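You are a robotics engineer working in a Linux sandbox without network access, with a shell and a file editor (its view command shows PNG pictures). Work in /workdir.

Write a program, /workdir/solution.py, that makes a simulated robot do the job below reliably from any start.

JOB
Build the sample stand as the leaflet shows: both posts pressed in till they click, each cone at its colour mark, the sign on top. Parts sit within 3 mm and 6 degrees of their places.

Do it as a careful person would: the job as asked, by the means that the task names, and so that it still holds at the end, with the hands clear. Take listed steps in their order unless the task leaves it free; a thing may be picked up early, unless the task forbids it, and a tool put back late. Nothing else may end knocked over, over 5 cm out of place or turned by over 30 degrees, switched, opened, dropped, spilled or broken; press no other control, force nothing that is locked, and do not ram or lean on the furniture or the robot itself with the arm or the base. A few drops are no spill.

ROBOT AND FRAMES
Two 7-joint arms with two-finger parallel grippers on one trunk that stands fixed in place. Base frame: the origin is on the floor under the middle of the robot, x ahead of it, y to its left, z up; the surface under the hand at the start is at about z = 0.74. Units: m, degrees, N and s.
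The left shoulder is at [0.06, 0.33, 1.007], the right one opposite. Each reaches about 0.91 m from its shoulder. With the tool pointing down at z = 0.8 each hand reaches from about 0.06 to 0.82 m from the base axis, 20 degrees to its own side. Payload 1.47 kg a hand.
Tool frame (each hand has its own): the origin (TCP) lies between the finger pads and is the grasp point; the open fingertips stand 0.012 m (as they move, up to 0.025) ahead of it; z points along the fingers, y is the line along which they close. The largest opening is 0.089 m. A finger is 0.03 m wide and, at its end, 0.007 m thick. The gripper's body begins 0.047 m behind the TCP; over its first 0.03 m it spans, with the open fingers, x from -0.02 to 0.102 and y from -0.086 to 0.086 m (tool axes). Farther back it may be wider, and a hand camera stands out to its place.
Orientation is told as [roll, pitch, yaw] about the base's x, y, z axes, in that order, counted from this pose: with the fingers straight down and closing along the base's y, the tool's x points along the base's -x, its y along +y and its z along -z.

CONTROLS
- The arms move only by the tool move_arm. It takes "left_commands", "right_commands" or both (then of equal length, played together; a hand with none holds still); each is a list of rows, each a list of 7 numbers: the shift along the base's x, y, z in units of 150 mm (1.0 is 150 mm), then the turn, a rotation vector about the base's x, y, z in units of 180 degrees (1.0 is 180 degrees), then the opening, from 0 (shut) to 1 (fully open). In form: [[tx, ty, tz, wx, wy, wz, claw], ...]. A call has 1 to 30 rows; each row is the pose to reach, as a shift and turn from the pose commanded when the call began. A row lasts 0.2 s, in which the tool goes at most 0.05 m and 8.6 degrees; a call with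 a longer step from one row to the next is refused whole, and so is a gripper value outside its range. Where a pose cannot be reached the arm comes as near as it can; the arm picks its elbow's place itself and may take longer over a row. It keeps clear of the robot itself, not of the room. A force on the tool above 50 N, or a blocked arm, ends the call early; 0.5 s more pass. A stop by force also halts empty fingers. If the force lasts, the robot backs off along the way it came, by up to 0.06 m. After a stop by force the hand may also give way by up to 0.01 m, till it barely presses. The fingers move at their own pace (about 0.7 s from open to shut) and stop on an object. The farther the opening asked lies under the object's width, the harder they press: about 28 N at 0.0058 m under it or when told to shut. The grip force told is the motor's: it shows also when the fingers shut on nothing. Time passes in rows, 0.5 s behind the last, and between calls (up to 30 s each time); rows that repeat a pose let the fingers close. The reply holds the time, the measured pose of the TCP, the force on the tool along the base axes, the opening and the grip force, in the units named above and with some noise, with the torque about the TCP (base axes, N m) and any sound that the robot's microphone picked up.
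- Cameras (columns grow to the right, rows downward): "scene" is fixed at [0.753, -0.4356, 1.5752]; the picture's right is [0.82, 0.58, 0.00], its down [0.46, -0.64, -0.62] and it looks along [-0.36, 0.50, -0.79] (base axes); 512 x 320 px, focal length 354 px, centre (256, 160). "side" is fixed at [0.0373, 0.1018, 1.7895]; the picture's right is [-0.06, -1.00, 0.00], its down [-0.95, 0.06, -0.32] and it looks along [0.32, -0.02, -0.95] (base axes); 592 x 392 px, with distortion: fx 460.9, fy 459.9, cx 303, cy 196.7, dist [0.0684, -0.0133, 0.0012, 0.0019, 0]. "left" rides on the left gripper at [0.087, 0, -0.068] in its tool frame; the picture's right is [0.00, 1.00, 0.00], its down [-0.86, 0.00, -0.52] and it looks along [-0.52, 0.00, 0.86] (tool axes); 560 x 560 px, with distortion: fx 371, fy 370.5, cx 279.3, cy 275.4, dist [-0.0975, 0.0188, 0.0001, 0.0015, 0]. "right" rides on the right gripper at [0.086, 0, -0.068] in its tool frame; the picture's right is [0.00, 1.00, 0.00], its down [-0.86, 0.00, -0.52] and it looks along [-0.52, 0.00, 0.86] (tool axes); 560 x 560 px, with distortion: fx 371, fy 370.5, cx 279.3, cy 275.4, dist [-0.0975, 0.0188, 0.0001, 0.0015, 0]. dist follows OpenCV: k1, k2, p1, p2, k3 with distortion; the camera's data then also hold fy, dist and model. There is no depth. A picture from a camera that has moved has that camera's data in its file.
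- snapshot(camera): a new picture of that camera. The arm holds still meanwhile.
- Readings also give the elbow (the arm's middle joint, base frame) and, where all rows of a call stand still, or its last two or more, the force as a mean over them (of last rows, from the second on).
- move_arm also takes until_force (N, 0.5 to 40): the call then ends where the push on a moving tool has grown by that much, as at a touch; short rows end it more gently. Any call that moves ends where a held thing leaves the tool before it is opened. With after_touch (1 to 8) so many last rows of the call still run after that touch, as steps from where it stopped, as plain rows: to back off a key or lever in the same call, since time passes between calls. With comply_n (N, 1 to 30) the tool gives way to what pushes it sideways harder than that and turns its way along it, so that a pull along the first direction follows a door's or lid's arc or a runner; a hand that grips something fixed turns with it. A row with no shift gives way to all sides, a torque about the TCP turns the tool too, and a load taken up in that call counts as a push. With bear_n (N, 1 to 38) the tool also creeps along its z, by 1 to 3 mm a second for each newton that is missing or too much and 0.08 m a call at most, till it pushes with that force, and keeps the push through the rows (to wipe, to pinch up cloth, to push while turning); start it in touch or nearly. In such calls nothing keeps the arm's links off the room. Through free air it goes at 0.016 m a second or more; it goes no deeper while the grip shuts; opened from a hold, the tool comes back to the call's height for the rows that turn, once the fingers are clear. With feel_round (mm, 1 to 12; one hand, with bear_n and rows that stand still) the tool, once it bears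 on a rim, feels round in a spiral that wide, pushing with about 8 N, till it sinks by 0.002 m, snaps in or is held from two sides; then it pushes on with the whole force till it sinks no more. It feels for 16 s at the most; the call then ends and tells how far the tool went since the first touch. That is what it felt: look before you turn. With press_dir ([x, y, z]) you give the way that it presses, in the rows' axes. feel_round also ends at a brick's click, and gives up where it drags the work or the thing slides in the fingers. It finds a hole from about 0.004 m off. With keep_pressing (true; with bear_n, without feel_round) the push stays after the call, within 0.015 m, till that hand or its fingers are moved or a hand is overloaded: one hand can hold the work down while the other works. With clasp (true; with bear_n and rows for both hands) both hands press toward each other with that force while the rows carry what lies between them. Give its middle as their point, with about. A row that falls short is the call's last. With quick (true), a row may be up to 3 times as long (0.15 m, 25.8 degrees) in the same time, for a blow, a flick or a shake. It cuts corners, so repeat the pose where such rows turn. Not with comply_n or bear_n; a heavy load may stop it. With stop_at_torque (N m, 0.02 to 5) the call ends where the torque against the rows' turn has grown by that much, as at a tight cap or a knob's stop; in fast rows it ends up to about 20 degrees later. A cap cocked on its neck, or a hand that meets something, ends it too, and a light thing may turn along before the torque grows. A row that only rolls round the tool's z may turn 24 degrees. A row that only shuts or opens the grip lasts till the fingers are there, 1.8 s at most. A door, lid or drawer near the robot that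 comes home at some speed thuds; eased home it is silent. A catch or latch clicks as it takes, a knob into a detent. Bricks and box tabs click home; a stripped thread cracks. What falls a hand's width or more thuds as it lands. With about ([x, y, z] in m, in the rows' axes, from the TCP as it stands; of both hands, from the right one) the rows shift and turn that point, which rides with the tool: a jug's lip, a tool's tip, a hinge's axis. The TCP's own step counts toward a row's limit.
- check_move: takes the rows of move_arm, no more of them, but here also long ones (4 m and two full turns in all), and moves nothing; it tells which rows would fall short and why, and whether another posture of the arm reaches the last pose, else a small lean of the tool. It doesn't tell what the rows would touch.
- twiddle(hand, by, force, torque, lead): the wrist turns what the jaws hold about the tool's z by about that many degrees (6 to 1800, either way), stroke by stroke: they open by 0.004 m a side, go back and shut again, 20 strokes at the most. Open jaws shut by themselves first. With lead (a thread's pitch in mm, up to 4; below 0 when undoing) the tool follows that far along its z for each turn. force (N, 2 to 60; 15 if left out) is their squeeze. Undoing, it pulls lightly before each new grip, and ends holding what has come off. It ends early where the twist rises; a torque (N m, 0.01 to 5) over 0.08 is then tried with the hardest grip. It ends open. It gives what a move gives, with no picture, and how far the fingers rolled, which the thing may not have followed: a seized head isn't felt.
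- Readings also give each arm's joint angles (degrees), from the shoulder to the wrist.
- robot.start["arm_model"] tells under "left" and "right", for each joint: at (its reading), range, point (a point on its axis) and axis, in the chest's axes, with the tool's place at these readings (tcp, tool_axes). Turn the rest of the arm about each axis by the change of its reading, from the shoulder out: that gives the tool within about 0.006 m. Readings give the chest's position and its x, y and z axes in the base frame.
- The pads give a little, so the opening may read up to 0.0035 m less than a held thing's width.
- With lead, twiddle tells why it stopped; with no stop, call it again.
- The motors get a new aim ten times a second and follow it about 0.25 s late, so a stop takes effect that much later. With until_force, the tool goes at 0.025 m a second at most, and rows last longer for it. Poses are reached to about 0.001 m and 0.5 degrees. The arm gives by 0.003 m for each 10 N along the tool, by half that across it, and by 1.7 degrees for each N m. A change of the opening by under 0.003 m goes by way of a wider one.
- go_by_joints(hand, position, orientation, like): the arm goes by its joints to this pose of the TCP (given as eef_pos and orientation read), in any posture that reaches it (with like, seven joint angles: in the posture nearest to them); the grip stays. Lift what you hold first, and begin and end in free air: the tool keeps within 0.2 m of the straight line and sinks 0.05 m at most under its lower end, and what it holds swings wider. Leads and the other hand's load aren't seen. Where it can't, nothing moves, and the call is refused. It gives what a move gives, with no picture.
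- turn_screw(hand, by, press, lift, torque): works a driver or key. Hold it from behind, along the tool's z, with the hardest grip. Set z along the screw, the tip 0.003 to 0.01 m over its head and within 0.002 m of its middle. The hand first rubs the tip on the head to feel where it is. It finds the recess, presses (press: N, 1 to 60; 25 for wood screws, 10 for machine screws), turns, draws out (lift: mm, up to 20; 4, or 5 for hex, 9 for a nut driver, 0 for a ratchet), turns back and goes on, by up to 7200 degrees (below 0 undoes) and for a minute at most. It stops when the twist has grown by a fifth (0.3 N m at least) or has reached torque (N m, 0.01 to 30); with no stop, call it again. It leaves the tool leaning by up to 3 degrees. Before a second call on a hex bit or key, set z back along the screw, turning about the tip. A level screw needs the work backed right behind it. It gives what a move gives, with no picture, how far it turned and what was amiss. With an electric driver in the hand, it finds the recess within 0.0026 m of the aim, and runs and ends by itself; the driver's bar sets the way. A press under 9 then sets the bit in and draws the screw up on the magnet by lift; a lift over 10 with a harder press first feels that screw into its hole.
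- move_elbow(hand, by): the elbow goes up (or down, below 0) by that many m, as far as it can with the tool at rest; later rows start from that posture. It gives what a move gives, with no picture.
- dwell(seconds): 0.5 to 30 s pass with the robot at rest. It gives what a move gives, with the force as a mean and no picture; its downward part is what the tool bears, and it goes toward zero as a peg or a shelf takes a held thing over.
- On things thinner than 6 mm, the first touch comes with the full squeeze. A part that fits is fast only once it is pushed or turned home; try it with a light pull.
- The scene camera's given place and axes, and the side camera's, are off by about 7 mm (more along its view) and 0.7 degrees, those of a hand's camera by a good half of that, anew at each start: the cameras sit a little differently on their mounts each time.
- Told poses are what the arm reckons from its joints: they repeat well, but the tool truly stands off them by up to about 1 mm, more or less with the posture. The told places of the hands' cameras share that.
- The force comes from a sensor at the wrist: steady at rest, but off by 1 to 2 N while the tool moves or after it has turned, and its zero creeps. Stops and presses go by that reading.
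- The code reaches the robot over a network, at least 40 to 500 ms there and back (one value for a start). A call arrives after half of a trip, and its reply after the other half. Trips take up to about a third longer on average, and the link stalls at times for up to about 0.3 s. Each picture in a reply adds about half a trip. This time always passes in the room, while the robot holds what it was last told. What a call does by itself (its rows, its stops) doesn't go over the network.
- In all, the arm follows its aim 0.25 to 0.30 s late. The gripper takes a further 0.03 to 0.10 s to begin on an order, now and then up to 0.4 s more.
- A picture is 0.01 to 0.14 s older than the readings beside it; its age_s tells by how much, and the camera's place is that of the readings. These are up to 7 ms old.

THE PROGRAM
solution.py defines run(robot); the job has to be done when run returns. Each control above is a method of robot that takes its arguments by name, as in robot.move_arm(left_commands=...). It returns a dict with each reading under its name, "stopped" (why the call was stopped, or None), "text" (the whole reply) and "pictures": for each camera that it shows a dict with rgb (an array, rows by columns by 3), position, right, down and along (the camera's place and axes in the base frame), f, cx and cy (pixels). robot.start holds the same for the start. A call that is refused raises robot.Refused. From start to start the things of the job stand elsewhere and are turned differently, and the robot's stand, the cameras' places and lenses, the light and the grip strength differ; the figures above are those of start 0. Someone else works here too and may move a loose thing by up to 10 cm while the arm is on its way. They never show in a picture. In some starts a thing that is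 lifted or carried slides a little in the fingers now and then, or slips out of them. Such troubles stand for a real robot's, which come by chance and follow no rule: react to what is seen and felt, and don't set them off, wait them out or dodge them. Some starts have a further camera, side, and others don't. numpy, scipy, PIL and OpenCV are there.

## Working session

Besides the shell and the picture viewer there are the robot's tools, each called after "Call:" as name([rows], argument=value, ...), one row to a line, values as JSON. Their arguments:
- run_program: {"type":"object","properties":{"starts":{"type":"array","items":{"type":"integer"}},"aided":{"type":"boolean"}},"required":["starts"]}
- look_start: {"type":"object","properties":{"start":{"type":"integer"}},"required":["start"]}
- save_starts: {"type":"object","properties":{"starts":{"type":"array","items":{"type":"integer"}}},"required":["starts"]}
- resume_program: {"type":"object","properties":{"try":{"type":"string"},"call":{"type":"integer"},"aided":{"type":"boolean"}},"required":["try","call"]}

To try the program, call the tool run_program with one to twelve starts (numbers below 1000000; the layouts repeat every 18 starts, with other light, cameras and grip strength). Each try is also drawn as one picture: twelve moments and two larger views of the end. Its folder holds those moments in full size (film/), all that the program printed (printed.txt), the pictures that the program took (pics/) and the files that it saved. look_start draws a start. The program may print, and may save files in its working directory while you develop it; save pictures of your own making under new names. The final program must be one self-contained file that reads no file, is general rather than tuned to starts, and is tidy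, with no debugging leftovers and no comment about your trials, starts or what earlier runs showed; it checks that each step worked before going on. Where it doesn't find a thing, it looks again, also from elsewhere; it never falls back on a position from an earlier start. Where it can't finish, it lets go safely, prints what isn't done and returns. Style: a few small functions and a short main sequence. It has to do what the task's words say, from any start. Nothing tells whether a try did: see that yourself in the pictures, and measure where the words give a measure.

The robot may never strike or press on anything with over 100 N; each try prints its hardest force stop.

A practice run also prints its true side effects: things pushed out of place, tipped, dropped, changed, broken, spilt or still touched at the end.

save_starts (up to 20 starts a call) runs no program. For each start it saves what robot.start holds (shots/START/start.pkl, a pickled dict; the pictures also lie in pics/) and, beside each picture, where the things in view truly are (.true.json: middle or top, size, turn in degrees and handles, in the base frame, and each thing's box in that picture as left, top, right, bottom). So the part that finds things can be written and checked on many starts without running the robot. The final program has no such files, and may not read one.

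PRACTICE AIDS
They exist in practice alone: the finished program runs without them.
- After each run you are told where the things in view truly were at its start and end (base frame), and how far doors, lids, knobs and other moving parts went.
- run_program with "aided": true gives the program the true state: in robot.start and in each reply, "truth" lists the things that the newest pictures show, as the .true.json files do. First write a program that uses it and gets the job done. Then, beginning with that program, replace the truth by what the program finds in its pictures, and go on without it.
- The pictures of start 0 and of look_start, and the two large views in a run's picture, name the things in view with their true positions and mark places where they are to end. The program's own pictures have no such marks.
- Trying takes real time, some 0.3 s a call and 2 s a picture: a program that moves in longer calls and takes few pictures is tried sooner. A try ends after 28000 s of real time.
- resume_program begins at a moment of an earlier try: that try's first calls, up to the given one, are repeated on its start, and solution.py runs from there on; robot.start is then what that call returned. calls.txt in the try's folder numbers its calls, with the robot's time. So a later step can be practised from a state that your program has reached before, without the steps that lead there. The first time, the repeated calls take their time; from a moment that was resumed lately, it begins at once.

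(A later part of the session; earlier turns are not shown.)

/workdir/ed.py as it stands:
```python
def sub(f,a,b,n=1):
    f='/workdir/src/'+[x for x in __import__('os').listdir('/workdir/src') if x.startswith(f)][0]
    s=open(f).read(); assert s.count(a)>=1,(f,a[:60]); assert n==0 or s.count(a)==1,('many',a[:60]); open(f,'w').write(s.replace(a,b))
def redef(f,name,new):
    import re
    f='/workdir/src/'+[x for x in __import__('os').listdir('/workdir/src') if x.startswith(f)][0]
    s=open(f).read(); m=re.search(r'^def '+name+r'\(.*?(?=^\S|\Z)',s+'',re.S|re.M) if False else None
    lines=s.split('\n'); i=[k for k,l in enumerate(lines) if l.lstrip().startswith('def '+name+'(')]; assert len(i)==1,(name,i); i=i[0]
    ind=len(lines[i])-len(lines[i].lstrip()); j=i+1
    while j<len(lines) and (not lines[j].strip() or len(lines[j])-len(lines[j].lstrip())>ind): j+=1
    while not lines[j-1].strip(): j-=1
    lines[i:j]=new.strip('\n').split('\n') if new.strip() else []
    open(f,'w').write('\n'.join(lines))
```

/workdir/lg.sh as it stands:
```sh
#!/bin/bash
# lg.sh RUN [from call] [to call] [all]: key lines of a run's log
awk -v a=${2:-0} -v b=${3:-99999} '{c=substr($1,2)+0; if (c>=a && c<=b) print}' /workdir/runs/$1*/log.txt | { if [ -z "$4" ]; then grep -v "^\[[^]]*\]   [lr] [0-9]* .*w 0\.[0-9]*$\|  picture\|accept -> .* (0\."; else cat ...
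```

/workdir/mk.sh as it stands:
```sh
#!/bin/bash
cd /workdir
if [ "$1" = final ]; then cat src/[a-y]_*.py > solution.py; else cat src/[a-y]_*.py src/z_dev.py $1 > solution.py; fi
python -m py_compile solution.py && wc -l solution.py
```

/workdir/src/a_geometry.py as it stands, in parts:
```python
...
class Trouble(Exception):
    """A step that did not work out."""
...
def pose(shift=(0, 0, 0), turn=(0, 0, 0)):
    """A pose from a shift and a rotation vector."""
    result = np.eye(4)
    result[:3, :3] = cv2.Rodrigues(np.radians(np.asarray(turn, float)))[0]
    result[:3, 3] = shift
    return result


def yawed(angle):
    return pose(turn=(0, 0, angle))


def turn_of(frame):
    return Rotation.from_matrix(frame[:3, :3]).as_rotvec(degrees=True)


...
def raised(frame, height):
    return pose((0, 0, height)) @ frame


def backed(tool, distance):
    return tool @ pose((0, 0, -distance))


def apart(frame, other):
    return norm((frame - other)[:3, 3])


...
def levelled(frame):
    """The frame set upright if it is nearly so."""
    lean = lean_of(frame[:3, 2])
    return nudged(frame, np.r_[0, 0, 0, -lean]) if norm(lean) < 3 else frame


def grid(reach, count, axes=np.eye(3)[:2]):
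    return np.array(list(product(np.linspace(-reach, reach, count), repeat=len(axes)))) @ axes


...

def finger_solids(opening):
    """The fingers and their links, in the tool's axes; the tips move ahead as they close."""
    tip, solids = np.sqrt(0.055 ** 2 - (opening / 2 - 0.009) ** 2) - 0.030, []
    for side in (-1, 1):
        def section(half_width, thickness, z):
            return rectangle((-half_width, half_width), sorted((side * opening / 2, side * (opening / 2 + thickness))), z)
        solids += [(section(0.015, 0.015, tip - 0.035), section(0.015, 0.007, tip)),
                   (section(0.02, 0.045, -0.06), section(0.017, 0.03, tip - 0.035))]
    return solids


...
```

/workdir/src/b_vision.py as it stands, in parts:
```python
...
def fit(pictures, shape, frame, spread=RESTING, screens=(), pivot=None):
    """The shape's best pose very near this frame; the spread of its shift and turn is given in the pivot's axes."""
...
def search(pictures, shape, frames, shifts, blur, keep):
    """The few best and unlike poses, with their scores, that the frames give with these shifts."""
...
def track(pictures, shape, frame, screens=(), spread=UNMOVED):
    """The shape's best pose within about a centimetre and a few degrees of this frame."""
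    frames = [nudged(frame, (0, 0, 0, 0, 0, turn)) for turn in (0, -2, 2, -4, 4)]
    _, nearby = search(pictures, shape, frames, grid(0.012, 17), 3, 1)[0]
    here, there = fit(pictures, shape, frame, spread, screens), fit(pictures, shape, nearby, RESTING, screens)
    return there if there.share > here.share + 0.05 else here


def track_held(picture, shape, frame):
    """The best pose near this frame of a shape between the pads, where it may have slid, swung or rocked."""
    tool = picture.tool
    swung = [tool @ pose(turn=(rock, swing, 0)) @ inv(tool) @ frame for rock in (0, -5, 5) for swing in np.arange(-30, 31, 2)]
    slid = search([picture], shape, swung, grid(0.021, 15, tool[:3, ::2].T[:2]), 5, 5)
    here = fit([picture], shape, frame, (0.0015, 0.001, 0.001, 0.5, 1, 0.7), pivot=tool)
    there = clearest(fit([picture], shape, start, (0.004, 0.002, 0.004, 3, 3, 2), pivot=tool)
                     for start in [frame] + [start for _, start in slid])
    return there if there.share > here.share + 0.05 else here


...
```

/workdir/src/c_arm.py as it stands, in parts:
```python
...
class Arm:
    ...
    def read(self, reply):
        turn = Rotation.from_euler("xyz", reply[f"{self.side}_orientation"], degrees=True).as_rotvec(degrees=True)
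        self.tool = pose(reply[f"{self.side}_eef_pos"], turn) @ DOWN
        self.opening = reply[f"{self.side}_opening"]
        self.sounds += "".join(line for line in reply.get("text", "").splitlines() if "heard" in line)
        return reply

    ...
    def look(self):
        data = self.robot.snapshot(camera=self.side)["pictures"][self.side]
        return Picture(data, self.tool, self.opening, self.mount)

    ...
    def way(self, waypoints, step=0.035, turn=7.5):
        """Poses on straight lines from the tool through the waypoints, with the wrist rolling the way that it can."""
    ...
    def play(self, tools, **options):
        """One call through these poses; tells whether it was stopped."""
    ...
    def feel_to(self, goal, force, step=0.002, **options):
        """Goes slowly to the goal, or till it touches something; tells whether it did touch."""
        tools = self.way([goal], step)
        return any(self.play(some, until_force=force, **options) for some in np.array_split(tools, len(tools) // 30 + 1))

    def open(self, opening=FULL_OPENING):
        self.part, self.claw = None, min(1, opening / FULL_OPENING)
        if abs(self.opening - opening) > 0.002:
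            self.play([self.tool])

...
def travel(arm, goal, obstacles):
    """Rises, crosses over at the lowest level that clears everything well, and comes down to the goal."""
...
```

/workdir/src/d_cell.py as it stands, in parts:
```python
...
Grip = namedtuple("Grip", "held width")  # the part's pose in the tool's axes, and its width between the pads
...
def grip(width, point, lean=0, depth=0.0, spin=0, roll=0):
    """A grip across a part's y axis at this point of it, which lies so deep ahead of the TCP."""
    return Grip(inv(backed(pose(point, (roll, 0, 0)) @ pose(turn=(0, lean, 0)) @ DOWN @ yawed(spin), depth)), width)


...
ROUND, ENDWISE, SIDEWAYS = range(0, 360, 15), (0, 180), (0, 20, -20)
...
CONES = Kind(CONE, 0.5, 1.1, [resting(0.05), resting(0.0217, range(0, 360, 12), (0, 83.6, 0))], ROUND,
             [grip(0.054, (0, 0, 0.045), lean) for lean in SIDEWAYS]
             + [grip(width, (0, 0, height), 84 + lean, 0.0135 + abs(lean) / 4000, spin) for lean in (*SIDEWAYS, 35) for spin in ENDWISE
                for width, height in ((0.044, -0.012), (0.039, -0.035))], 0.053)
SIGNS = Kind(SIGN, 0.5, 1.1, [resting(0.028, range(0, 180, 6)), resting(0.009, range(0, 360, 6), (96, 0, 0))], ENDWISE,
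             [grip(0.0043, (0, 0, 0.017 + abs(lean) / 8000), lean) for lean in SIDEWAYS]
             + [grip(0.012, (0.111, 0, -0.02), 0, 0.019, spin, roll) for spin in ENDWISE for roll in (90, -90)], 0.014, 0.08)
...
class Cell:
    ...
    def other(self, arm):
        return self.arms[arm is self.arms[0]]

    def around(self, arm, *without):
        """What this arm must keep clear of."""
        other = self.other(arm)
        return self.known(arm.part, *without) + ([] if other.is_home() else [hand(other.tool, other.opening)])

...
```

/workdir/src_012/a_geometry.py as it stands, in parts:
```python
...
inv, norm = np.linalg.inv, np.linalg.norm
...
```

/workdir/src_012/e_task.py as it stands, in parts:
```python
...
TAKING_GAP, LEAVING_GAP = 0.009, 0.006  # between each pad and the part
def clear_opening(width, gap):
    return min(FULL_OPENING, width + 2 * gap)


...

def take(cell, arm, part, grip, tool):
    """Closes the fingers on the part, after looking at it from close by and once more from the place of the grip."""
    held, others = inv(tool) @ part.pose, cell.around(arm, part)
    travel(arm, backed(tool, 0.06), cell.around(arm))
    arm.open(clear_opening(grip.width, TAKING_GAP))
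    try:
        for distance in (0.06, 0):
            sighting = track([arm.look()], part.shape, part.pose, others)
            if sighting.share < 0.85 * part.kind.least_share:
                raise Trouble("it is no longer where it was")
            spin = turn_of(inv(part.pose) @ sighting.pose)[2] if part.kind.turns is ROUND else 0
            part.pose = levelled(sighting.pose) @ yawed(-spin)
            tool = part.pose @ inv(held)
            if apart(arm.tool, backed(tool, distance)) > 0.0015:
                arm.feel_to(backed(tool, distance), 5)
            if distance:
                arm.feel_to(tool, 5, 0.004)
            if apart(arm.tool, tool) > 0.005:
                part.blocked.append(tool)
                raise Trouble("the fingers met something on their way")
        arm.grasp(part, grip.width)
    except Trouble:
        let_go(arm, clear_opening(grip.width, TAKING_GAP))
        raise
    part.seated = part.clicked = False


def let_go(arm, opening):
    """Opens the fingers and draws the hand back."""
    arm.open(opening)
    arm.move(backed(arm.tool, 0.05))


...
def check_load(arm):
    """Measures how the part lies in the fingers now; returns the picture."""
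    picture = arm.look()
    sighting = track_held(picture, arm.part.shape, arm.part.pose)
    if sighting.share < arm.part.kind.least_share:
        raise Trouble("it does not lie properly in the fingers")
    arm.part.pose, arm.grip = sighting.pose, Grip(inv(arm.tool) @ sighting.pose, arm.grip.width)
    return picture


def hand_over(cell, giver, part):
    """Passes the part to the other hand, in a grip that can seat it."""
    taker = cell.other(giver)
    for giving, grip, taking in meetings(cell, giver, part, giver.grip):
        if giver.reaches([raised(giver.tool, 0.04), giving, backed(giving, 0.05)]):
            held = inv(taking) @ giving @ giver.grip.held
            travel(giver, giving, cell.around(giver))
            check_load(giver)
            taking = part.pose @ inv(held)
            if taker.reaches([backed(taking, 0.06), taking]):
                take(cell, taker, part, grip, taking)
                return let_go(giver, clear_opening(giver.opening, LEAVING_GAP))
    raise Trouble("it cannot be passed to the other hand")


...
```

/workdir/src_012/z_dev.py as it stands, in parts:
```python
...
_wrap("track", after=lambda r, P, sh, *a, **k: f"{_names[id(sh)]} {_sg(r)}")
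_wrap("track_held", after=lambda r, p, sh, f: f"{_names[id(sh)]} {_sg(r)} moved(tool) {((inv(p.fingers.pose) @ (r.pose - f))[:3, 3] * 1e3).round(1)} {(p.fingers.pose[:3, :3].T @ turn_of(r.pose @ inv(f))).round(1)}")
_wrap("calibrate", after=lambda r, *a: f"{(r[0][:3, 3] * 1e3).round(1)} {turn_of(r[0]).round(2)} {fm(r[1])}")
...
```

```bash
cd /workdir && python - <<'E'
from ed import *
redef('b','track_held','''
def track_held(picture, shape, frame, rock):
    """The best pose near this frame of a shape between the pads, where it may have slid, swung or rocked by so much."""
    tool, sideways, twist = picture.tool, 0.0005 + rock * 0.0003, 0.4 + rock / 2
    swung = [tool @ pose(turn=(tilt, swing, 0)) @ inv(tool) @ frame for tilt in {0, -rock, rock} for swing in range(-30, 31, 2)]
    slid = search([picture], shape, swung, grid(0.021, 15, tool[:3, ::2].T[:2]), 5, 5)
    here = fit([picture], shape, frame, (0.0015, sideways, 0.001, 0.5, 1, 0.5), pivot=tool)
    others = [fit([picture], shape, start, (0.004, sideways, 0.004, twist, 3, twist), pivot=tool)
              for start in [frame] + [start for _, start in slid]]
    return max(here, *others, key=lambda other: other.share - 5 * apart(other.pose, frame) - 0.05 * (other is not here))
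''')
sub('e','track_held(picture, arm.part.shape, arm.part.pose)','track_held(picture, arm.part.shape, arm.part.pose, 5 if arm.part.kind is CONES else 0)')
sub('z','lambda r, p, sh, f: f"{_names','lambda r, p, sh, f, k: f"{_names')
sub('a','''def finger_solids(opening):
    """The fingers and their links, in the tool's axes; the tips move ahead as they close."""
    tip, solids = np.sqrt(0.055 ** 2 - (opening / 2 - 0.009) ** 2) - 0.030, []
''','''def finger_length(opening):
    """How far the fingertips stand ahead of the TCP; they move ahead as they close."""
    return np.sqrt(0.055 ** 2 - (opening / 2 - 0.009) ** 2) - 0.030


def finger_solids(opening):
    """The fingers and their links, in the tool's axes."""
    tip, solids = finger_length(opening), []
''')
redef('c','grasp','''
    def grasp(self, part, grip):
        self.claw = 0
        self.play([self.tool])
        if not -max(0.008, 0.15 * grip.width) < self.opening - grip.width < 0.005 or self.opening < 0.5 * grip.width:
            raise Trouble("the fingers did not close on it")
        self.part, self.grip = part, Grip(grip.held, self.opening)
''')
redef('e','take','''
def aim(cell, arm, part, held):
    """Looks at the part from close by; returns the tool pose at which the hand has it in this way."""
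    sighting = track([arm.look()], part.shape, part.pose, cell.around(arm, part))
    if sighting.share < 0.85 * part.kind.least_share:
        raise Trouble("it is no longer where it was")
    spin = turn_of(inv(part.pose) @ sighting.pose)[2] if part.kind.turns is ROUND else 0
    part.pose = levelled(sighting.pose) @ yawed(-spin)
    return part.pose @ inv(held)


def take(cell, arm, part, width, tool):
    """Closes the fingers on the part, after feeling that their tips have room to do so."""
    held, opening = inv(tool) @ part.pose, clear_opening(width, TAKING_GAP)
    spare = finger_length(width) - finger_length(opening) + 0.002
    travel(arm, backed(tool, 0.06), cell.around(arm))
    arm.open(opening)
    try:
        tool = aim(cell, arm, part, held)
        arm.feel_to(backed(tool, 0.055), 5)
        arm.feel_to(backed(tool, -spare), 4, 0.004)
        tool = aim(cell, arm, part, held)
        short = max(0, (inv(arm.tool) @ tool)[2, 3] + spare)
        if short > 0.005 or arm.feel_to(backed(tool, short), 8):
            part.blocked.append(tool)
            raise Trouble("the fingers met something on their way")
        arm.grasp(part, Grip(raised(held, short), width))
    except Trouble:
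        let_go(arm, opening)
        raise
    part.seated = part.clicked = False
''')
sub('e','take(cell, taker, part, grip, taking)','take(cell, taker, part, grip.width, taking)')
sub('e','take(cell, arm, part, grip, tool)','take(cell, arm, part, grip.width, tool)')
sub('d','[grip(0.0043, (0, 0, 0.017 + abs(lean) / 8000), lean) for lean in SIDEWAYS]','[grip(0.0043, (-0.038, 0, 0.017 + abs(lean) / 8000), lean) for lean in SIDEWAYS]')
sub('c','''        self.part, self.grip = part, Grip(grip.held, self.opening)
''','''        self.part, self.grip = part, Grip(grip.held, self.opening)
        part.pose = self.tool @ grip.held
''')
E
grep -n "clearest" src/*.py; ./mk.sh
```

```text
src/b_vision.py:86:        """For each edge point in view: its number, the picture's clearest edge within reach, its normal and strength."""
src/b_vision.py:144:def clearest(sightings):
src/d_cell.py:135:    """Takes the clearest sighting that can be this thing; tells whether there was one."""
1187 solution.py
```

```bash
cd /workdir && python - <<'E'
from ed import *
redef('b','clearest','')
s=open('src/b_vision.py').read().replace('\n\n\n\n\n','\n\n\n'); open('src/b_vision.py','w').write(s)
E
./mk.sh; sed -n 138,150p src/b_vision.py
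```

```text
1183 solution.py
        shown, borne = map(np.concatenate, zip(*singly))
    lengthwise = shape.lengthwise[shown]
    share = np.sqrt(np.prod([(borne[edges].sum() + 3) / (edges.sum() + 5) for edges in (lengthwise, ~lengthwise)]))
    return Sighting(frame, share, len(shown) / np.mean([len(picture.outline(shape, frame)[0]) + 1 for picture in pictures]))


def search(pictures, shape, frames, shifts, blur, keep):
    """The few best and unlike poses, with their scores, that the frames give with these shifts."""
    ranked, best = [], []
    for frame in frames:
        score, in_view = np.sum([picture.scores(shape, frame, shifts, blur) for picture in pictures], 0)
        score /= np.sqrt(np.maximum(in_view, 0.7))
        ranked.append((score.max(), pose(shifts[score.argmax()]) @ frame))
```

Call:
run_program(starts=[14,16,6,7,8,10])

```text
start 14: the program ran to its end; ended at 489 s after 227 calls; force stops 0; side effects: none; picture: runs/013_start14/film.png
truly, at the start (base frame, m): white hole plate middle [0.29, 0.16, 0.768], turned -90.0 degrees; red sample cone middle [0.486, -0.366, 0.761], turned 121.0 degrees; cream sample cone middle [0.385, -0.17, 0.802], turned -90.0 degrees; green sample cone middle [0.57, -0.216, 0.802], turned -10.0 degrees; header sign middle [0.29, -0.13, 0.778], turned -90.0 degrees; wooden post middle [0.405, 0.21, 0.835], turned -90.0 degrees; wooden post middle [0.495, 0.21, 0.835], turned -90.0 degrees; slate stand base middle [0.435, 0.02, 0.762], turned -90.0 degrees; sample kit board middle [0.405, 0.02, 0.754], turned -90.0 degrees
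truly, at the end (base frame, m): white hole plate middle [0.436, 0.02, 0.821], turned -90.0 degrees; red sample cone middle [0.434, 0.081, 0.822], turned 80.0 degrees; cream sample cone middle [0.434, 0.02, 0.822], turned -76.0 degrees; green sample cone middle [0.435, -0.042, 0.822], turned -9.0 degrees; header sign middle [0.436, 0.021, 0.933], turned -90.0 degrees; wooden post middle [0.435, 0.128, 0.84], turned -90.0 degrees; wooden post middle [0.435, -0.088, 0.84], turned -134.0 degrees; blue tape gun middle [0.399, 0.629, 0.769], turned 10.0 degrees
The stand is built.
calls 227 pictures 62 clock 488.7 cpu 51

start 16: the program ran to its end; ended at 476 s after 251 calls; force stops 0; side effects: none; picture: runs/013_start16/film.png
truly, at the start (base frame, m): white hole plate middle [0.29, 0.16, 0.768], turned -90.0 degrees; red sample cone middle [0.471, -0.322, 0.79], turned 57.0 degrees; cream sample cone middle [0.385, -0.17, 0.802], turned -90.0 degrees; green sample cone middle [0.644, -0.108, 0.761], turned 108.0 degrees; header sign middle [0.29, -0.13, 0.778], turned -90.0 degrees; wooden post middle [0.405, 0.21, 0.835], turned -90.0 degrees; wooden post middle [0.495, 0.21, 0.835], turned -90.0 degrees; slate stand base middle [0.435, 0.02, 0.762], turned -90.0 degrees; sample kit board middle [0.405, 0.02, 0.754], turned -90.0 degrees; stand leaflet middle [0.71, 0.132, 0.873], turned -87.0 degrees
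truly, at the end (base frame, m): white hole plate middle [0.436, 0.02, 0.821], turned -90.0 degrees; red sample cone middle [0.436, 0.082, 0.822], turned 141.0 degrees; cream sample cone middle [0.435, 0.019, 0.822], turned -77.0 degrees; green sample cone middle [0.434, -0.042, 0.822], turned -124.0 degrees; header sign middle [0.435, 0.021, 0.933], turned -90.0 degrees; wooden post middle [0.435, 0.128, 0.84], turned -102.0 degrees; wooden post middle [0.435, -0.088, 0.84], turned -105.0 degrees; blue tape gun middle [0.399, 0.629, 0.769], turned 10.0 degrees
cone 2: it slipped out of the fingers
The stand is built.
calls 251 pictures 69 clock 476.3 cpu 54

start 6: the program ran to its end; ended at 447 s after 243 calls; force stops 0; side effects: none; picture: runs/013_start6/film.png
truly, at the start (base frame, m): white hole plate middle [0.39, 0.16, 0.768], turned -90.0 degrees; red sample cone middle [0.531, -0.316, 0.79], turned 110.0 degrees; cream sample cone middle [0.434, -0.21, 0.802], turned 88.0 degrees; green sample cone middle [0.629, -0.12, 0.802], turned 51.0 degrees; header sign middle [0.353, -0.12, 0.778], turned -102.0 degrees; wooden post middle [0.505, 0.21, 0.835], turned -90.0 degrees; wooden post middle [0.595, 0.21, 0.835], turned -90.0 degrees; slate stand base middle [0.535, 0.02, 0.762], turned -90.0 degrees; sample kit board middle [0.505, 0.02, 0.754], turned -90.0 degrees; blue tape gun middle [0.499, 0.629, 0.769], turned 10.0 degrees
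truly, at the end (base frame, m): white hole plate middle [0.534, 0.021, 0.821], turned -90.0 degrees; red sample cone middle [0.533, 0.082, 0.822], turned -68.0 degrees; cream sample cone middle [0.535, 0.021, 0.822], turned 107.0 degrees; green sample cone middle [0.534, -0.041, 0.822], turned 23.0 degrees; header sign middle [0.534, 0.021, 0.933], turned -89.0 degrees; wooden post middle [0.533, 0.128, 0.84], turned -93.0 degrees; wooden post middle [0.534, -0.088, 0.84], turned -118.0 degrees; blue tape gun middle [0.499, 0.629, 0.769], turned 10.0 degrees
hole plate: it cannot be passed to the other hand
hole plate: it cannot be passed to the other hand
hole plate: it cannot be passed to the other hand
hole plate: it cannot be passed to the other hand
The stand is built.
calls 243 pictures 69 clock 446.8 cpu 49

start 7: the program ran to its end; ended at 421 s after 207 calls; force stops 0; side effects: none; picture: runs/013_start7/film.png
truly, at the start (base frame, m): white hole plate middle [0.29, 0.16, 0.768], turned -90.0 degrees; red sample cone middle [0.474, -0.329, 0.79], turned -110.0 degrees; cream sample cone middle [0.44, -0.175, 0.802], turned -56.0 degrees; green sample cone middle [0.545, -0.209, 0.802], turned -55.0 degrees; header sign middle [0.29, -0.13, 0.778], turned -90.0 degrees; wooden post middle [0.405, 0.21, 0.835], turned -90.0 degrees; wooden post middle [0.495, 0.21, 0.835], turned -90.0 degrees; slate stand base middle [0.435, 0.02, 0.762], turned -90.0 degrees; sample kit board middle [0.405, 0.02, 0.754], turned -90.0 degrees; stand leaflet middle [0.774, 0.03, 0.873], turned -90.0 degrees
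truly, at the end (base frame, m): white hole plate middle [0.436, 0.021, 0.821], turned -90.0 degrees; red sample cone middle [0.435, 0.081, 0.822], turned 75.0 degrees; cream sample cone middle [0.434, 0.021, 0.822], turned -72.0 degrees; green sample cone middle [0.435, -0.04, 0.822], turned -56.0 degrees; header sign middle [0.435, 0.021, 0.933], turned -90.0 degrees; wooden post middle [0.435, 0.128, 0.84], turned -92.0 degrees; wooden post middle [0.435, -0.088, 0.84], turned -105.0 degrees; blue tape gun middle [0.399, 0.629, 0.769], turned 10.0 degrees
The stand is built.
calls 207 pictures 58 clock 420.9 cpu 44

start 8: the program ran to its end; ended at 384 s after 209 calls; force stops 0; side effects: none; picture: runs/013_start8/film.png
truly, at the start (base frame, m): white hole plate middle [0.29, 0.11, 0.768], turned -90.0 degrees; red sample cone middle [0.478, -0.326, 0.802], turned 117.0 degrees; cream sample cone middle [0.385, -0.22, 0.802], turned -90.0 degrees; green sample cone middle [0.567, -0.23, 0.802], turned 143.0 degrees; header sign middle [0.304, -0.193, 0.778], turned -95.0 degrees; wooden post middle [0.405, 0.16, 0.835], turned -90.0 degrees; wooden post middle [0.495, 0.16, 0.835], turned -90.0 degrees; stand leaflet middle [0.755, -0.109, 0.873], turned -92.0 degrees; slate stand base middle [0.435, -0.03, 0.762], turned -90.0 degrees; sample kit board middle [0.405, -0.03, 0.754], turned -90.0 degrees
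truly, at the end (base frame, m): white hole plate middle [0.434, -0.029, 0.821], turned -90.0 degrees; red sample cone middle [0.434, 0.032, 0.822], turned -51.0 degrees; cream sample cone middle [0.435, -0.03, 0.822], turned -75.0 degrees; green sample cone middle [0.435, -0.09, 0.822], turned 146.0 degrees; header sign middle [0.435, -0.029, 0.933], turned -90.0 degrees; wooden post middle [0.435, 0.078, 0.84], turned -109.0 degrees; wooden post middle [0.435, -0.138, 0.84], turned -102.0 degrees; blue tape gun middle [0.399, 0.579, 0.769], turned 10.0 degrees
The stand is built.
calls 209 pictures 58 clock 383.9 cpu 44

start 10: the program ran to its end; ended at 467 s after 227 calls; force stops 0; side effects: none; picture: runs/013_start10/film.png
truly, at the start (base frame, m): white hole plate middle [0.29, 0.11, 0.768], turned -90.0 degrees; red sample cone middle [0.477, -0.328, 0.802], turned 6.0 degrees; cream sample cone middle [0.365, -0.256, 0.802], turned 95.0 degrees; green sample cone middle [0.563, -0.263, 0.802], turned 35.0 degrees; header sign middle [0.29, -0.18, 0.778], turned -90.0 degrees; wooden post middle [0.405, 0.16, 0.835], turned -90.0 degrees; wooden post middle [0.495, 0.16, 0.835], turned -90.0 degrees; slate stand base middle [0.435, -0.03, 0.762], turned -90.0 degrees; sample kit board middle [0.405, -0.03, 0.754], turned -90.0 degrees; stand leaflet middle [0.731, -0.081, 0.873], turned -85.0 degrees
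truly, at the end (base frame, m): white hole plate middle [0.435, -0.03, 0.821], turned -90.0 degrees; red sample cone middle [0.435, 0.031, 0.822], turned -161.0 degrees; cream sample cone middle [0.434, -0.029, 0.822], turned 128.0 degrees; green sample cone middle [0.436, -0.093, 0.822], turned 36.0 degrees; header sign middle [0.337, -0.072, 0.778], turned -89.0 degrees; wooden post middle [0.435, -0.138, 0.84], turned -95.0 degrees; wooden post middle [0.435, 0.078, 0.84], turned -107.0 degrees; blue tape gun middle [0.399, 0.579, 0.769], turned 10.0 degrees
sign: it slipped out of the fingers
sign: no grip takes it to its place
sign: no grip takes it to its place
sign: no grip takes it to its place
sign: no grip takes it to its place
sign: no grip takes it to its place
Stopped: the sign could not be put in its place. Not in place: sign
calls 227 pictures 68 clock 466.5 cpu 49
```

```bash
cd /workdir && n=$(grep "mount =========== sign" runs/013_start10/log.txt | sed 's/^\[\([0-9]*\).*/\1/'); W=200 ./lg.sh 013_start10 $n 999 all | grep -v "accept\|track -> \(CONE\|BASE\)" | head -50; echo; W=230 ./lg.sh 013_start6 78 110
```

```text
[183]   picture 51
[183] track -> SIGN (0.2896,-0.1803,0.7776) yaw90.0 share 0.97 views 1.0
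[183] is_seated -> True [ 1.1  1.1 -0.6]
[183] mount =========== sign
[184]   r 9  [0.2325, -0.1631, 1.0499] [0.1, 0.0, -16.9] F [0.1, -0.8, 0.3] w 0.0883
[185]   picture 52
[185] track -> SIGN (0.2899,-0.1802,0.7775) yaw90.1 share 0.86 views 1.0
[185] is_seated -> False [ 149.6 -145.4 -155.6]
[186] plan_pick -> right grip 0 (0.2898,-0.1422,0.7945) yaw-89.9
[187]   r 14  [0.2895, -0.1421, 0.8549] [0.0, -0.2, -89.9] F [0.0, 0.3, 0.1] w 0.0883
[188]   r 1  [0.2895, -0.1421, 0.8549] [0.0, -0.2, -89.9] F [-0.1, 0.0, 0.1] w 0.022
[189]   picture 53
[189] track -> SIGN (0.2896,-0.1800,0.7775) yaw90.0 share 0.81 views 1.0
[190]   r 3 uf5 [0.2897, -0.1421, 0.8495] [-0.1, -0.2, -89.9] F [0.0, 0.2, 0.0] w 0.022
[191]   r 15 uf4 [0.2896, -0.1417, 0.7922] [0.2, 0.1, -89.9] F [0.0, 0.0, -0.1] w 0.022
[192]   picture 54
[192] track -> SIGN (0.2894,-0.1803,0.7774) yaw90.0 share 0.72 views 0.7
[193]   r 2 uf8 [0.2894, -0.1426, 0.7943] [-0.2, 0.4, -90.4] F [0.2, 0.0, -0.1] w 0.022
[194]   r 1  [0.2894, -0.1425, 0.7951] [-0.2, 0.5, -90.3] F [-1.0, -0.1, 2.0] w 0.004
[195]   r 4  [0.2898, -0.1423, 0.8346] [-0.2, 0.2, -90.3] F [0.1, 0.2, -0.5] w 0.004
[196]   picture 55
[196] track_held -> SIGN (0.2895,-0.1799,0.8176) tilt1.1 yaw89.8 share 0.74 views 0.3 moved(tool) [ 0.4 -0.1 -0.1] [ 0.1 -1.3 -0.1]
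[198]   r 11  [0.3543, 0.0074, 0.985] [0.2, 1.4, -89.8] F [-0.1, 0.1, 0.2] w 0.0 heard: thud STOP 11 (right hand): the held thing left the tool
[198] travel TROUBLE it slipped out of the fingers
[198] fit_in TROUBLE it slipped out of the fingers
[199]   r 16  [0.2948, -0.0257, 1.0498] [0.0, -0.1, -4.4] F [-0.3, -0.6, 0.3] w 0.0
[200]   r 1  [0.2947, -0.0257, 1.0498] [0.0, -0.1, -4.4] F [-0.1, -0.7, 0.2] w 0.0887
[201]   picture 56
[201] track -> SIGN (0.4353,-0.0426,0.9323) yaw-85.1 share 0.39 views 0.8
[202]   r 17  [0.359, 0.031, 1.0502] [-0.1, 0.0, -94.7] F [0.1, 0.2, -0.2] w 0.0887
[203]   picture 57
[203] track -> SIGN (0.4347,-0.0300,0.9331) yaw-89.8 share 0.11 views 0.9
[204]   r 13  [0.391, -0.0473, 1.0502] [-0.1, 0.0, -156.7] F [0.0, 0.5, 0.1] w 0.0887
[205]   picture 58
[205] track -> SIGN (0.3356,-0.0712,0.7776) tilt0.2 yaw90.8 share 0.88 views 1.0
[205] is_seated -> False [  40.8  -99.2 -155.4]
[206]   r 12  [0.3827, -0.0315, 1.0493] [0.0, 0.0, -76.5] F [0.0, 0.0, 0.1] w 0.0887
[207]   r 12  [0.376, -0.0178, 1.0504] [0.0, 0.1, -11.4] F [-0.2, -0.7, 0.4] w 0.0887
[208]   picture 59
[208] track -> SIGN (0.3362,-0.0718,0.7776) yaw90.8 share 0.82 views 1.0
[208] plan_pick TROUBLE no grip takes it to its place
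[209]   r 8  [0.2764, -0.0651, 1.0502] [-0.1, -0.2, -7.0] F [-0.1, -0.6, 0.1] w 0.0887
[210]   picture 60
[210] track -> SIGN (0.3363,-0.0721,0.7775) yaw90.8 share 0.86 views 1.0
[210] is_seated -> False [  41.8  -98.1 -155.4]
[211]   r 8  [0.3753, -0.0185, 1.0503] [0.3, 0.0, -11.2] F [-0.3, -0.4, 0.3] w 0.0887
[212]   picture 61
[212] track -> SIGN (0.3367,-0.0721,0.7775) yaw90.8 share 0.80 views 1.0
[212] plan_pick TROUBLE no grip takes it to its place
[213]   r 8  [0.2775, -0.0643, 1.0497] [-0.3, 0.1, -7.3] F [0.1, -0.5, 0.4] w 0.0887

[80] track -> BASE (0.5359,0.0200,0.7605) yaw-89.7 share 0.86 views 0.9
[80] track -> PLATE (0.3901,0.1594,0.7674) yaw90.2 share 0.97 views 1.0
[80] track -> POST (0.5353,0.1283,0.8391) tilt0.1 yaw-0.2 share 0.75 views 1.0
[80] is_seated -> True [-0.4 -0.   1.1]
[80] mount =========== hole plate
[82] track -> BASE (0.5377,0.0192,0.7608) yaw-89.7 share 0.85 views 0.9
[82] track -> PLATE (0.3913,0.1590,0.7675) yaw90.2 share 0.78 views 1.0
[82] is_seated -> False [-140.4 -145.8  -52.3]
[83] plan_pick -> left grip 0 (0.3913,0.1710,0.7775) yaw90.2
[86] track -> PLATE (0.3909,0.1608,0.7680) tilt0.1 yaw90.2 share 0.97 views 0.8
[89] track -> PLATE (0.3906,0.1609,0.7681) tilt0.1 yaw90.3 share 0.83 views 0.8
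[93] track_held -> PLATE (0.3900,0.1607,0.8082) tilt0.1 yaw90.3 share 0.88 views 0.8 moved(tool) [-0.2 -0.  -0.1] [ 0.  -0.1 -0.1]
[96] track_held -> PLATE (0.4029,0.0193,0.9436) tilt0.1 yaw90.1 share 0.86 views 0.8 moved(tool) [-0.1 -0.   0. ] [0. 0. 0.]
[96] track -> BASE_WITH_POSTS (0.5372,0.0205,0.7611) yaw-89.7 share 0.81 views 0.4
[96] measure_stand -> (0.5372,0.0205,0.7611) yaw-89.7
[98] track_held -> PLATE (0.5372,0.0205,0.9438) tilt0.1 yaw90.2 share 0.88 views 0.8 moved(tool) [ 0.1  0.  -0. ] [-0. -0. -0.]
[99] insert goal (0.5371,0.0323,0.8302) tilt0.1 yaw90.3 off [  0.2  -0.3 109.4] [ 0.1  -0.12  0.35]
[100]   l 29 uf4 [0.5375, 0.0323, 0.9187] [-0.1, 0.5, 90.6] F [-0.2, 0.0, -0.5] w 0.0579 STOP 13 (left hand): the force on the tool changed
[101]   l 3 {'bear_n': 8, 'feel_round': 2} [0.5368, 0.0342, 0.8979] [0.5, 4.4, 90.0] F [-0.1, 0.3, 0.1] w 0.0576 the left tool went since the first touch: [-0.0011, 0.0017, -0.0163] STOP 3 (left hand): it sank and bears again, or 
[102]   l 19 uf4 [0.5369, 0.0342, 0.8981] [0.5, 4.4, 90.0] F [-0.2, 0.5, 0.3] w 0.0576 STOP 3 (left hand): the force on the tool changed 
[103]   l 3 {'bear_n': 8, 'feel_round': 4} [0.5358, 0.0344, 0.8937] [0.2, 4.7, 90.4] F [-0.8, -0.5, 7.2] w 0.0576 the left tool went since the first touch: [-0.0011, 0.0003, -0.0041]
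[104]   l 18 uf4 [0.5356, 0.0345, 0.8938] [0.3, 4.8, 90.4] F [-0.8, 0.4, 0.6] w 0.0576 STOP 3 (left hand): the force on the tool changed 
[104] insert -> False off [-1.5  2.2 63.6] [-4.7   0.26  0.13]
[106] track_held -> PLATE (0.5355,0.0231,0.9468) tilt11.1 yaw89.4 share 0.87 views 0.8 moved(tool) [-0.6 -0.  -3. ] [-0.1  6.4 -0.1]
[106] hand_over 
[106] hand_over TROUBLE it cannot be passed to the other hand
[107] track_held -> PLATE (0.5355,0.0231,0.9468) tilt11.1 yaw89.4 share 0.87 views 0.8 moved(tool) [ 0. -0. -0.] [-0.1  0.   0. ]
[107] hand_over 
[107] hand_over TROUBLE it cannot be passed to the other hand
[108] track_held -> PLATE (0.5355,0.0231,0.9468) tilt11.1 yaw89.4 share 0.86 views 0.8 moved(tool) [ 0. -0.  0.] [-0. -0.  0.]
[108] hand_over 
[108] hand_over TROUBLE it cannot be passed to the other hand
[109] track_held -> PLATE (0.5355,0.0231,0.9468) tilt11.1 yaw89.4 share 0.87 views 0.8 moved(tool) [-0. -0. -0.] [-0.  0.  0.]
[109] hand_over 
[109] hand_over TROUBLE it cannot be passed to the other hand
```

View /workdir/runs/013_start10/film.png

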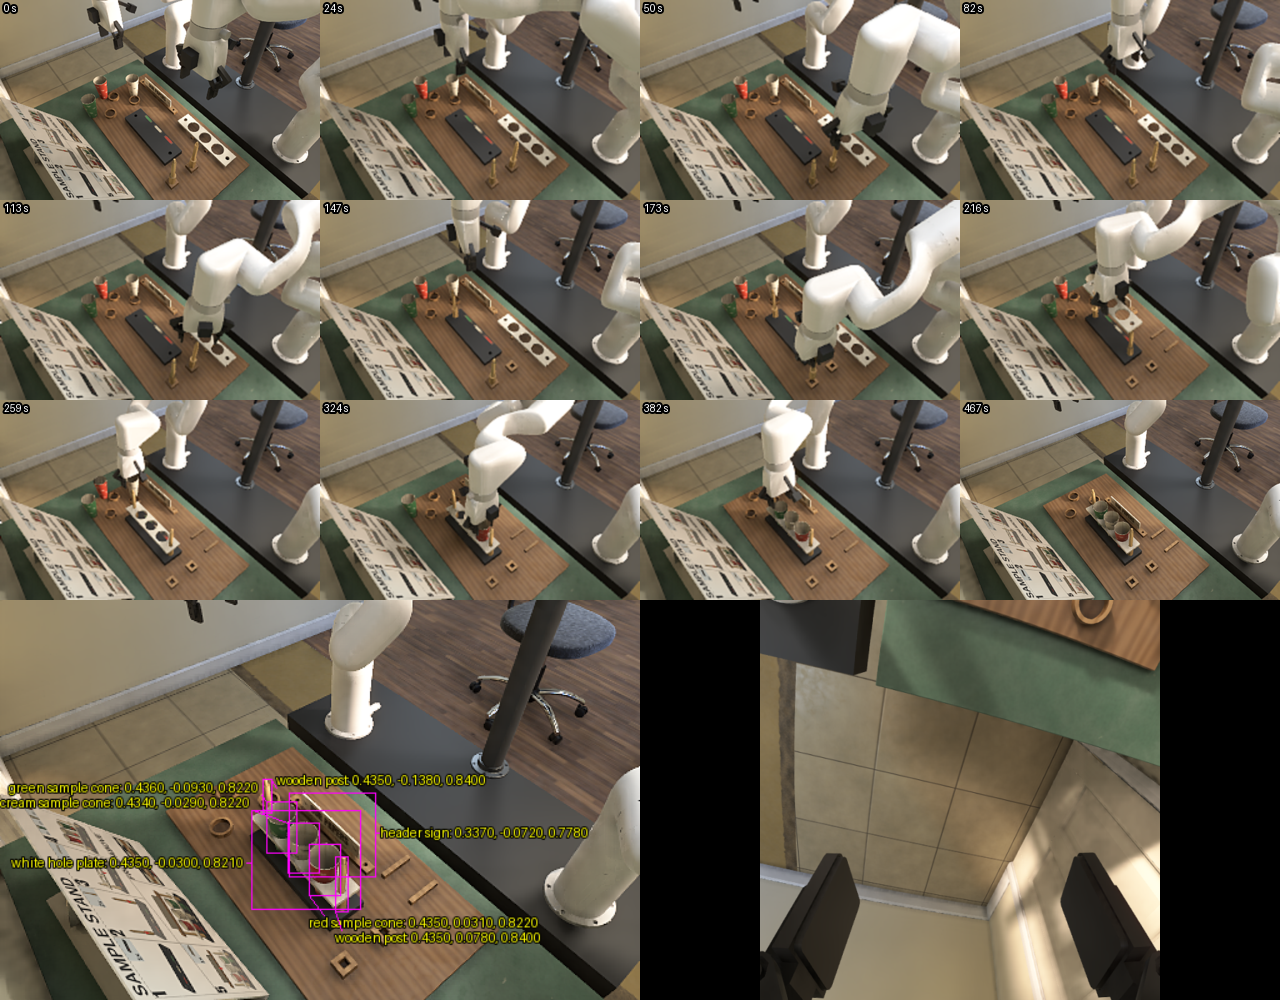

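```bash
cd /workdir && grep -l "left the tool" runs/*/log.txt | while read f; do echo $f; grep -B7 "left the tool" $f | grep "\]   [lr] " | cut -c1-150 | tail -3; done; W=200 ./lg.sh 013_start16 190 225 | grep -v "SIGN\|accept" | head -30; W=200 ./lg.sh 013_start6 0 40 | grep "calibrate"
```

```text
runs/009_start0/log.txt
[43 119s cpu33]   l 1  [0.4945, 0.3112, 0.8867] [-0.1, -0.1, 124.6] F [0.0, -0.1, -0.1] w 0.0129
[44 121s cpu33]   l 4  [0.4944, 0.3109, 0.9268] [-0.1, -0.1, 124.6] F [0.1, 0.0, -0.5] w 0.0129
[47 125s cpu33]   l 13  [0.4346, 0.0113, 0.9228] [-0.1, 0.0, 60.3] F [-0.2, -0.1, -0.1] w 0.0 stopped in row 13 (left hand): the held thing left the t
runs/011_start9/log.txt
[42 116s cpu27]   l 1  [0.4959, 0.1106, 0.8853] [0.2, 0.2, 47.6] F [0.0, -0.2, -0.6] w 0.0128
[43 118s cpu27]   l 4  [0.495, 0.111, 0.9254] [0.2, 0.2, 47.6] F [0.1, -0.2, -0.4] w 0.0128
[46 121s cpu27]   l 13  [0.4578, -0.0851, 0.9217] [0.7, 0.8, 46.1] F [0.7, -0.1, -2.4] w 0.0 stopped in row 9 (left hand): the held thing left the too
runs/013_start10/log.txt
[194 405s cpu42]   r 1  [0.2894, -0.1425, 0.7951] [-0.2, 0.5, -90.3] F [-1.0, -0.1, 2.0] w 0.004
[195 406s cpu42]   r 4  [0.2898, -0.1423, 0.8346] [-0.2, 0.2, -90.3] F [0.1, 0.2, -0.5] w 0.004
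[198 410s cpu42]   r 11  [0.3543, 0.0074, 0.985] [0.2, 1.4, -89.8] F [-0.1, 0.1, 0.2] w 0.0 heard: thud stopped in row 11 (right hand): the held thing
runs/013_start16/log.txt
[186 355s cpu45]   r 1  [0.4713, -0.3227, 0.834] [-0.1, -0.4, -105.0] F [0.0, 0.2, -0.2] w 0.052
[187 357s cpu45]   r 4  [0.4709, -0.3226, 0.8744] [-0.1, -0.4, -105.0] F [0.0, -0.3, -0.3] w 0.052
[190 362s cpu46]   r 17  [0.4526, -0.1127, 1.0387] [0.2, 0.1, 169.7] F [0.0, -0.2, -0.3] w 0.0 heard: thud stopped in row 17 (right hand): the held th
[190]   r 17  [0.4526, -0.1127, 1.0387] [0.2, 0.1, 169.7] F [0.0, -0.2, -0.3] w 0.0 heard: thud STOP 17 (right hand): the held thing left the tool
[190] travel TROUBLE it slipped out of the fingers
[190] fit_in TROUBLE it slipped out of the fingers
[194] track -> CONE (0.4344,0.0825,0.8228) yaw-89.8 share 0.13 views 0.5
[196] track -> CONE (0.4407,0.0820,0.8229) tilt0.8 yaw-89.8 share 0.42 views 0.4
[198] track -> CONE (0.4524,-0.1912,0.8027) yaw1.5 share 0.83 views 1.0
[198] is_seated -> False [273.8  16.9 -20.2]
[201] track -> CONE (0.4533,-0.1913,0.8028) yaw1.5 share 0.82 views 1.0
[201] track -> BASE (0.4347,0.0204,0.7628) yaw-89.8 share 0.86 views 0.6
[202] plan_pick -> right grip 0 (0.4533,-0.1913,0.8478) yaw-43.5
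[205] track -> CONE (0.4533,-0.1922,0.8007) tilt0.3 yaw-2.5 share 0.87 views 1.0
[208] track -> CONE (0.4537,-0.1926,0.8010) tilt0.1 yaw1.5 share 0.79 views 1.0
[212] track_held -> CONE (0.4542,-0.1918,0.8415) tilt0.1 yaw1.2 share 0.82 views 0.8 moved(tool) [ 0.5  0.2 -0.1] [-0.2 -0.1  0. ]
[216] track_held -> CONE (0.4338,0.0813,0.8957) tilt0.3 yaw135.2 share 0.86 views 0.8 moved(tool) [ 0.  0. -0.] [-0.1 -0.   0. ]
[216] track -> BASE_WITH_PLATE (0.4355,0.0209,0.7629) tilt0.1 yaw-89.7 share 0.84 views 0.2
[216] measure_stand -> (0.4355,0.0209,0.7629) yaw-89.7
[217] insert goal (0.4352,0.0835,0.8678) tilt0.3 yaw90.3 off [ 0.2  0.9 58. ] [ 0.09 -0.24 -0.14]
[219]   r 16 uf4 [0.4356, 0.0846, 0.8671] [-0.5, 0.0, 90.2] F [0.0, 0.0, 0.7] w 0.0525 STOP 16 (right hand): the force on the tool change
[219] insert -> True off [ 0.4  1.1 -0.7] [ 0.09 -0.24 -0.14]
[225] track -> CONE (0.4365,0.0830,0.8224) tilt0.3 yaw135.2 share 0.71 views 0.7
[225] is_seated -> True [-0.1  1.3 -0.5]
[225] mount =========== sign
[17] calibrate -> [ 1.  -3.  -7.4] [ 0.03 -0.01  0.57] (0.5358,0.0200,0.7607) yaw-89.9
[31] calibrate -> [ 0.1 -0.6  3.8] [-0.   -0.1  -0.08] (0.5350,0.0192,0.7604) yaw-89.9
```

```bash
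cd /workdir && for r in $(ls runs | grep '^013'); do echo "== $r"; grep "mount ====\|insert ->\|is_seated -> True\|calibrate ->\|measure_stand ->\|feel_round" runs/$r/log.txt | sed 's/^[^]]*\] //; s/mount =*//; s/measure_stand ->/stand/; s/is_seated -> True/seat/; s/insert -> //; s/ tilt0.0//; s/.*feel_round.*since the first touch:\([^]]*\]\).*/SPIRAL\1/; s/\(off \[[^]]*\]\) \[[^]]*\]/\1/; s/calibrate -> //' | awk '/^ (post|hole|cone|sign)/{printf "\n"} {printf "%s | ", $0}' | cut -c1-190; echo; done
```

```text
== 013_start10
[ 0.4 -0.6  1.1] [-0.02  0.25 -0.03] (0.4351,-0.0304,0.7613) yaw-90.0 | [-1.  -0.9  4. ] [0.33 0.27 0.12] (0.4346,-0.0299,0.7604) tilt0.1 yaw-90.0 | 
 post 1 | stand (0.4348,-0.0303,0.7608) yaw-89.9 | True off [-0.3 -0.5  2. ] | seat [-0.  -0.3  1.8] | 
 post 2 | stand (0.4348,-0.0301,0.7610) yaw-90.0 | True off [-0.1 -0.2  1.3] | seat [-0.1 -0.5  1.2] | 
 hole plate | stand (0.4349,-0.0302,0.7610) yaw-89.9 | True off [-0.1  0.1  0.1] | seat [0.4 0.4 0.2] | 
 cone 1 | stand (0.4344,-0.0304,0.7621) yaw-89.9 | True off [-0.3  0.7 -0.4] | seat [-1.   1.9 -1.7] | 
 cone 2 | stand (0.4349,-0.0294,0.7620) yaw-89.8 | True off [-0.2 -0.  -1.2] | seat [ 1.3  0.6 -1.1] | 
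 cone 3 | stand (0.4346,-0.0299,0.7621) yaw-89.7 | True off [ 0.6 -1.  -0.6] | seat [ 1.1  1.1 -0.6] | 
 sign | 

== 013_start14
[1.  0.3 7.9] [-0.08 -0.11 -0.12] (0.4357,0.0203,0.7615) yaw-90.0 | [ 3.8 -1.   4.5] [-0.22 -0.17 -0.49] (0.4359,0.0204,0.7612) yaw-90.1 | 
 post 1 | stand (0.4356,0.0204,0.7613) yaw-89.9 | True off [-0.4 -0.3  1.4] | seat [ 0.4 -0.5  1.2] | 
 post 2 | stand (0.4352,0.0206,0.7617) yaw-90.1 | True off [-0.6 -1.   1.9] | seat [ 0.4 -0.8  1.9] | 
 hole plate | stand (0.4358,0.0205,0.7615) yaw-89.9 | True off [0.2 0.1 0.1] | seat [0.5 0.3 0.1] | 
 cone 2 | stand (0.4351,0.0204,0.7625) yaw-89.9 | True off [-0.1  0.6 -0.6] | seat [ 0.8  0.3 -0.6] | 
 cone 1 | stand (0.4354,0.0197,0.7622) yaw-89.9 | True off [-0.   0.2 -0.4] | seat [-0.5  0.3 -0.4] | 
 cone 3 | stand (0.4359,0.0196,0.7621) yaw-89.9 | True off [-0.1 -0.1 -0.8] | seat [-0.7  1.  -0.7] | 
 sign | stand (0.4359,0.0201,0.7621) yaw-90.0 | True off [-0.1  0.4 -0.7] | seat [-0.8  0.7 -0.6] | 

== 013_start16
[ 1.5  1.4 -1.7] [0.07 0.04 0.12] (0.4349,0.0194,0.7613) yaw-90.1 | [-0.6  1.9 -8.9] [-0.01  0.03  0.5 ] (0.4336,0.0213,0.7639) tilt0.1 yaw-89.9 | 
 post 1 | stand (0.4349,0.0197,0.7620) yaw-90.1 | True off [-0.1  0.1  0.8] | seat [ 0.1 -0.3  1. ] | 
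 post 2 | stand (0.4344,0.0196,0.7618) yaw-90.2 | True off [ 0.2 -0.4  0.7] | seat [-0.  -0.3  0.7] | 
 hole plate | stand (0.4346,0.0196,0.7612) yaw-90.1 | True off [0.9 0.3 0.6] | seat [0.4 0.7 0.5] | 
 cone 3 | stand (0.4346,0.0207,0.7627) yaw-89.7 | True off [-0.5 -0.3 -1. ] | seat [ 0.1 -0.1 -0.9] | 
 cone 1 | stand (0.4348,0.0205,0.7629) yaw-89.8 | True off [ 0.4 -0.5 -0.7] | seat [ 1.1  0.8 -0.6] | 
 cone 2 | stand (0.4355,0.0209,0.7629) yaw-89.7 | True off [ 0.4  1.1 -0.7] | seat [-0.1  1.3 -0.5] | 
 sign | stand (0.4347,0.0208,0.7629) yaw-89.7 | True off [ 0.1  0.  -1. ] | seat [-0.5  0.6 -1.1] | 

== 013_start6
[ 1.  -3.  -7.4] [ 0.03 -0.01  0.57] (0.5358,0.0200,0.7607) yaw-89.9 | [ 0.1 -0.6  3.8] [-0.   -0.1  -0.08] (0.5350,0.0192,0.7604) yaw-89.9 | 
 post 1 | stand (0.5352,0.0209,0.7605) yaw-89.8 | True off [-0.  -0.4  0.5] | seat [-0.1 -0.1  0.6] | 
 post 2 | stand (0.5357,0.0209,0.7604) yaw-89.8 | True off [-0.3 -0.2  1.1] | seat [-0.4 -0.   1.1] | 
 hole plate | stand (0.5372,0.0205,0.7611) yaw-89.7 | SPIRAL [-0.0011, 0.0017, -0.0163] | SPIRAL [-0.0011, 0.0003, -0.0041] | False off [-1.5  2.2 63.6] | stand (0.5349,0.0209,0.7609) yaw-89
 cone 1 | stand (0.5345,0.0198,0.7609) yaw-89.5 | True off [ 0.8 -0.   0.3] | seat [0.1 1.2 0.3] | 
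 cone 2 | stand (0.5340,0.0200,0.7614) yaw-89.6 | True off [-0.7  0.7 -0.8] | seat [ 1.1  0.4 -0.7] | 
 cone 3 | stand (0.5335,0.0196,0.7618) yaw-89.4 | True off [ 0.1  0.2 -0.2] | seat [ 0.1  0.5 -0.2] | 
 sign | stand (0.5339,0.0193,0.7619) yaw-89.4 | True off [ 0.   0.  -0.8] | seat [-0.3  1.  -0.8] | 

== 013_start7
[4.2 1.5 5.9] [-0.1   0.04 -0.55] (0.4353,0.0201,0.7611) yaw-90.1 | [ 0.2  2.2 -0.8] [-0.28 -0.18  0.13] (0.4354,0.0199,0.7616) yaw-90.0 | 
 post 1 | stand (0.4354,0.0207,0.7615) yaw-90.0 | True off [ 0.1 -0.3  0.6] | seat [ 0.3 -0.3  0.6] | 
 post 2 | stand (0.4349,0.0205,0.7616) yaw-90.1 | True off [-0.4 -0.1  0.5] | seat [ 0.1 -0.3  0.6] | 
 hole plate | stand (0.4350,0.0203,0.7612) yaw-90.0 | True off [ 0.6 -0.1  0.5] | seat [1.  0.6 0.5] | 
 cone 1 | stand (0.4352,0.0193,0.7629) yaw-89.9 | True off [-0.5  0.4 -1.5] | seat [-0.9 -0.7 -1.5] | 
 cone 2 | stand (0.4357,0.0195,0.7628) yaw-89.7 | True off [-0.1  0.4 -1.3] | seat [ 0.8  0.5 -1.3] | 
 cone 3 | stand (0.4355,0.0195,0.7628) yaw-89.9 | True off [ 0.1  1.3 -1.8] | seat [-1.2  0.4 -1.8] | 
 sign | stand (0.4355,0.0198,0.7628) yaw-90.0 | True off [ 0.1  0.4 -1.2] | seat [-0.5  0.8 -1.4] | 

== 013_start8
[-1.4 -1.8  1.1] [ 0.39  0.11 -0.04] (0.4350,-0.0298,0.7611) yaw-90.0 | [ 0.1 -3.   5.1] [-0.2   0.07  0.01] (0.4363,-0.0305,0.7601) tilt0.1 yaw-90.0 | 
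 post 1 | stand (0.4351,-0.0293,0.7604) yaw-90.0 | True off [-0.5 -0.6  1.9] | seat [ 0.5 -0.8  1.9] | 
 post 2 | stand (0.4348,-0.0294,0.7607) yaw-90.0 | True off [-0.1 -0.4  1.4] | seat [-0.  -0.5  1.2] | 
 hole plate | stand (0.4350,-0.0293,0.7609) yaw-89.9 | True off [-0.6 -0.3  0.7] | seat [ 0.7 -0.3  0.7] | 
 cone 1 | stand (0.4356,-0.0302,0.7611) yaw-90.0 | True off [ 0.4 -0.7  0.5] | seat [ 0.5  2.5 -0.5] | 
 cone 2 | stand (0.4362,-0.0298,0.7614) yaw-89.9 | True off [-0.7  0.8  0.5] | seat [ 0.4 -0.5  0.4] | 
 cone 3 | stand (0.4358,-0.0303,0.7616) yaw-90.0 | True off [-0.6  1.   0.6] | seat [-1.8  0.8  0.7] | 
 sign | stand (0.4361,-0.0301,0.7616) yaw-90.0 | True off [ 0.2 -0.  -0.5] | seat [-0.4  0.6 -0.4] | 
```

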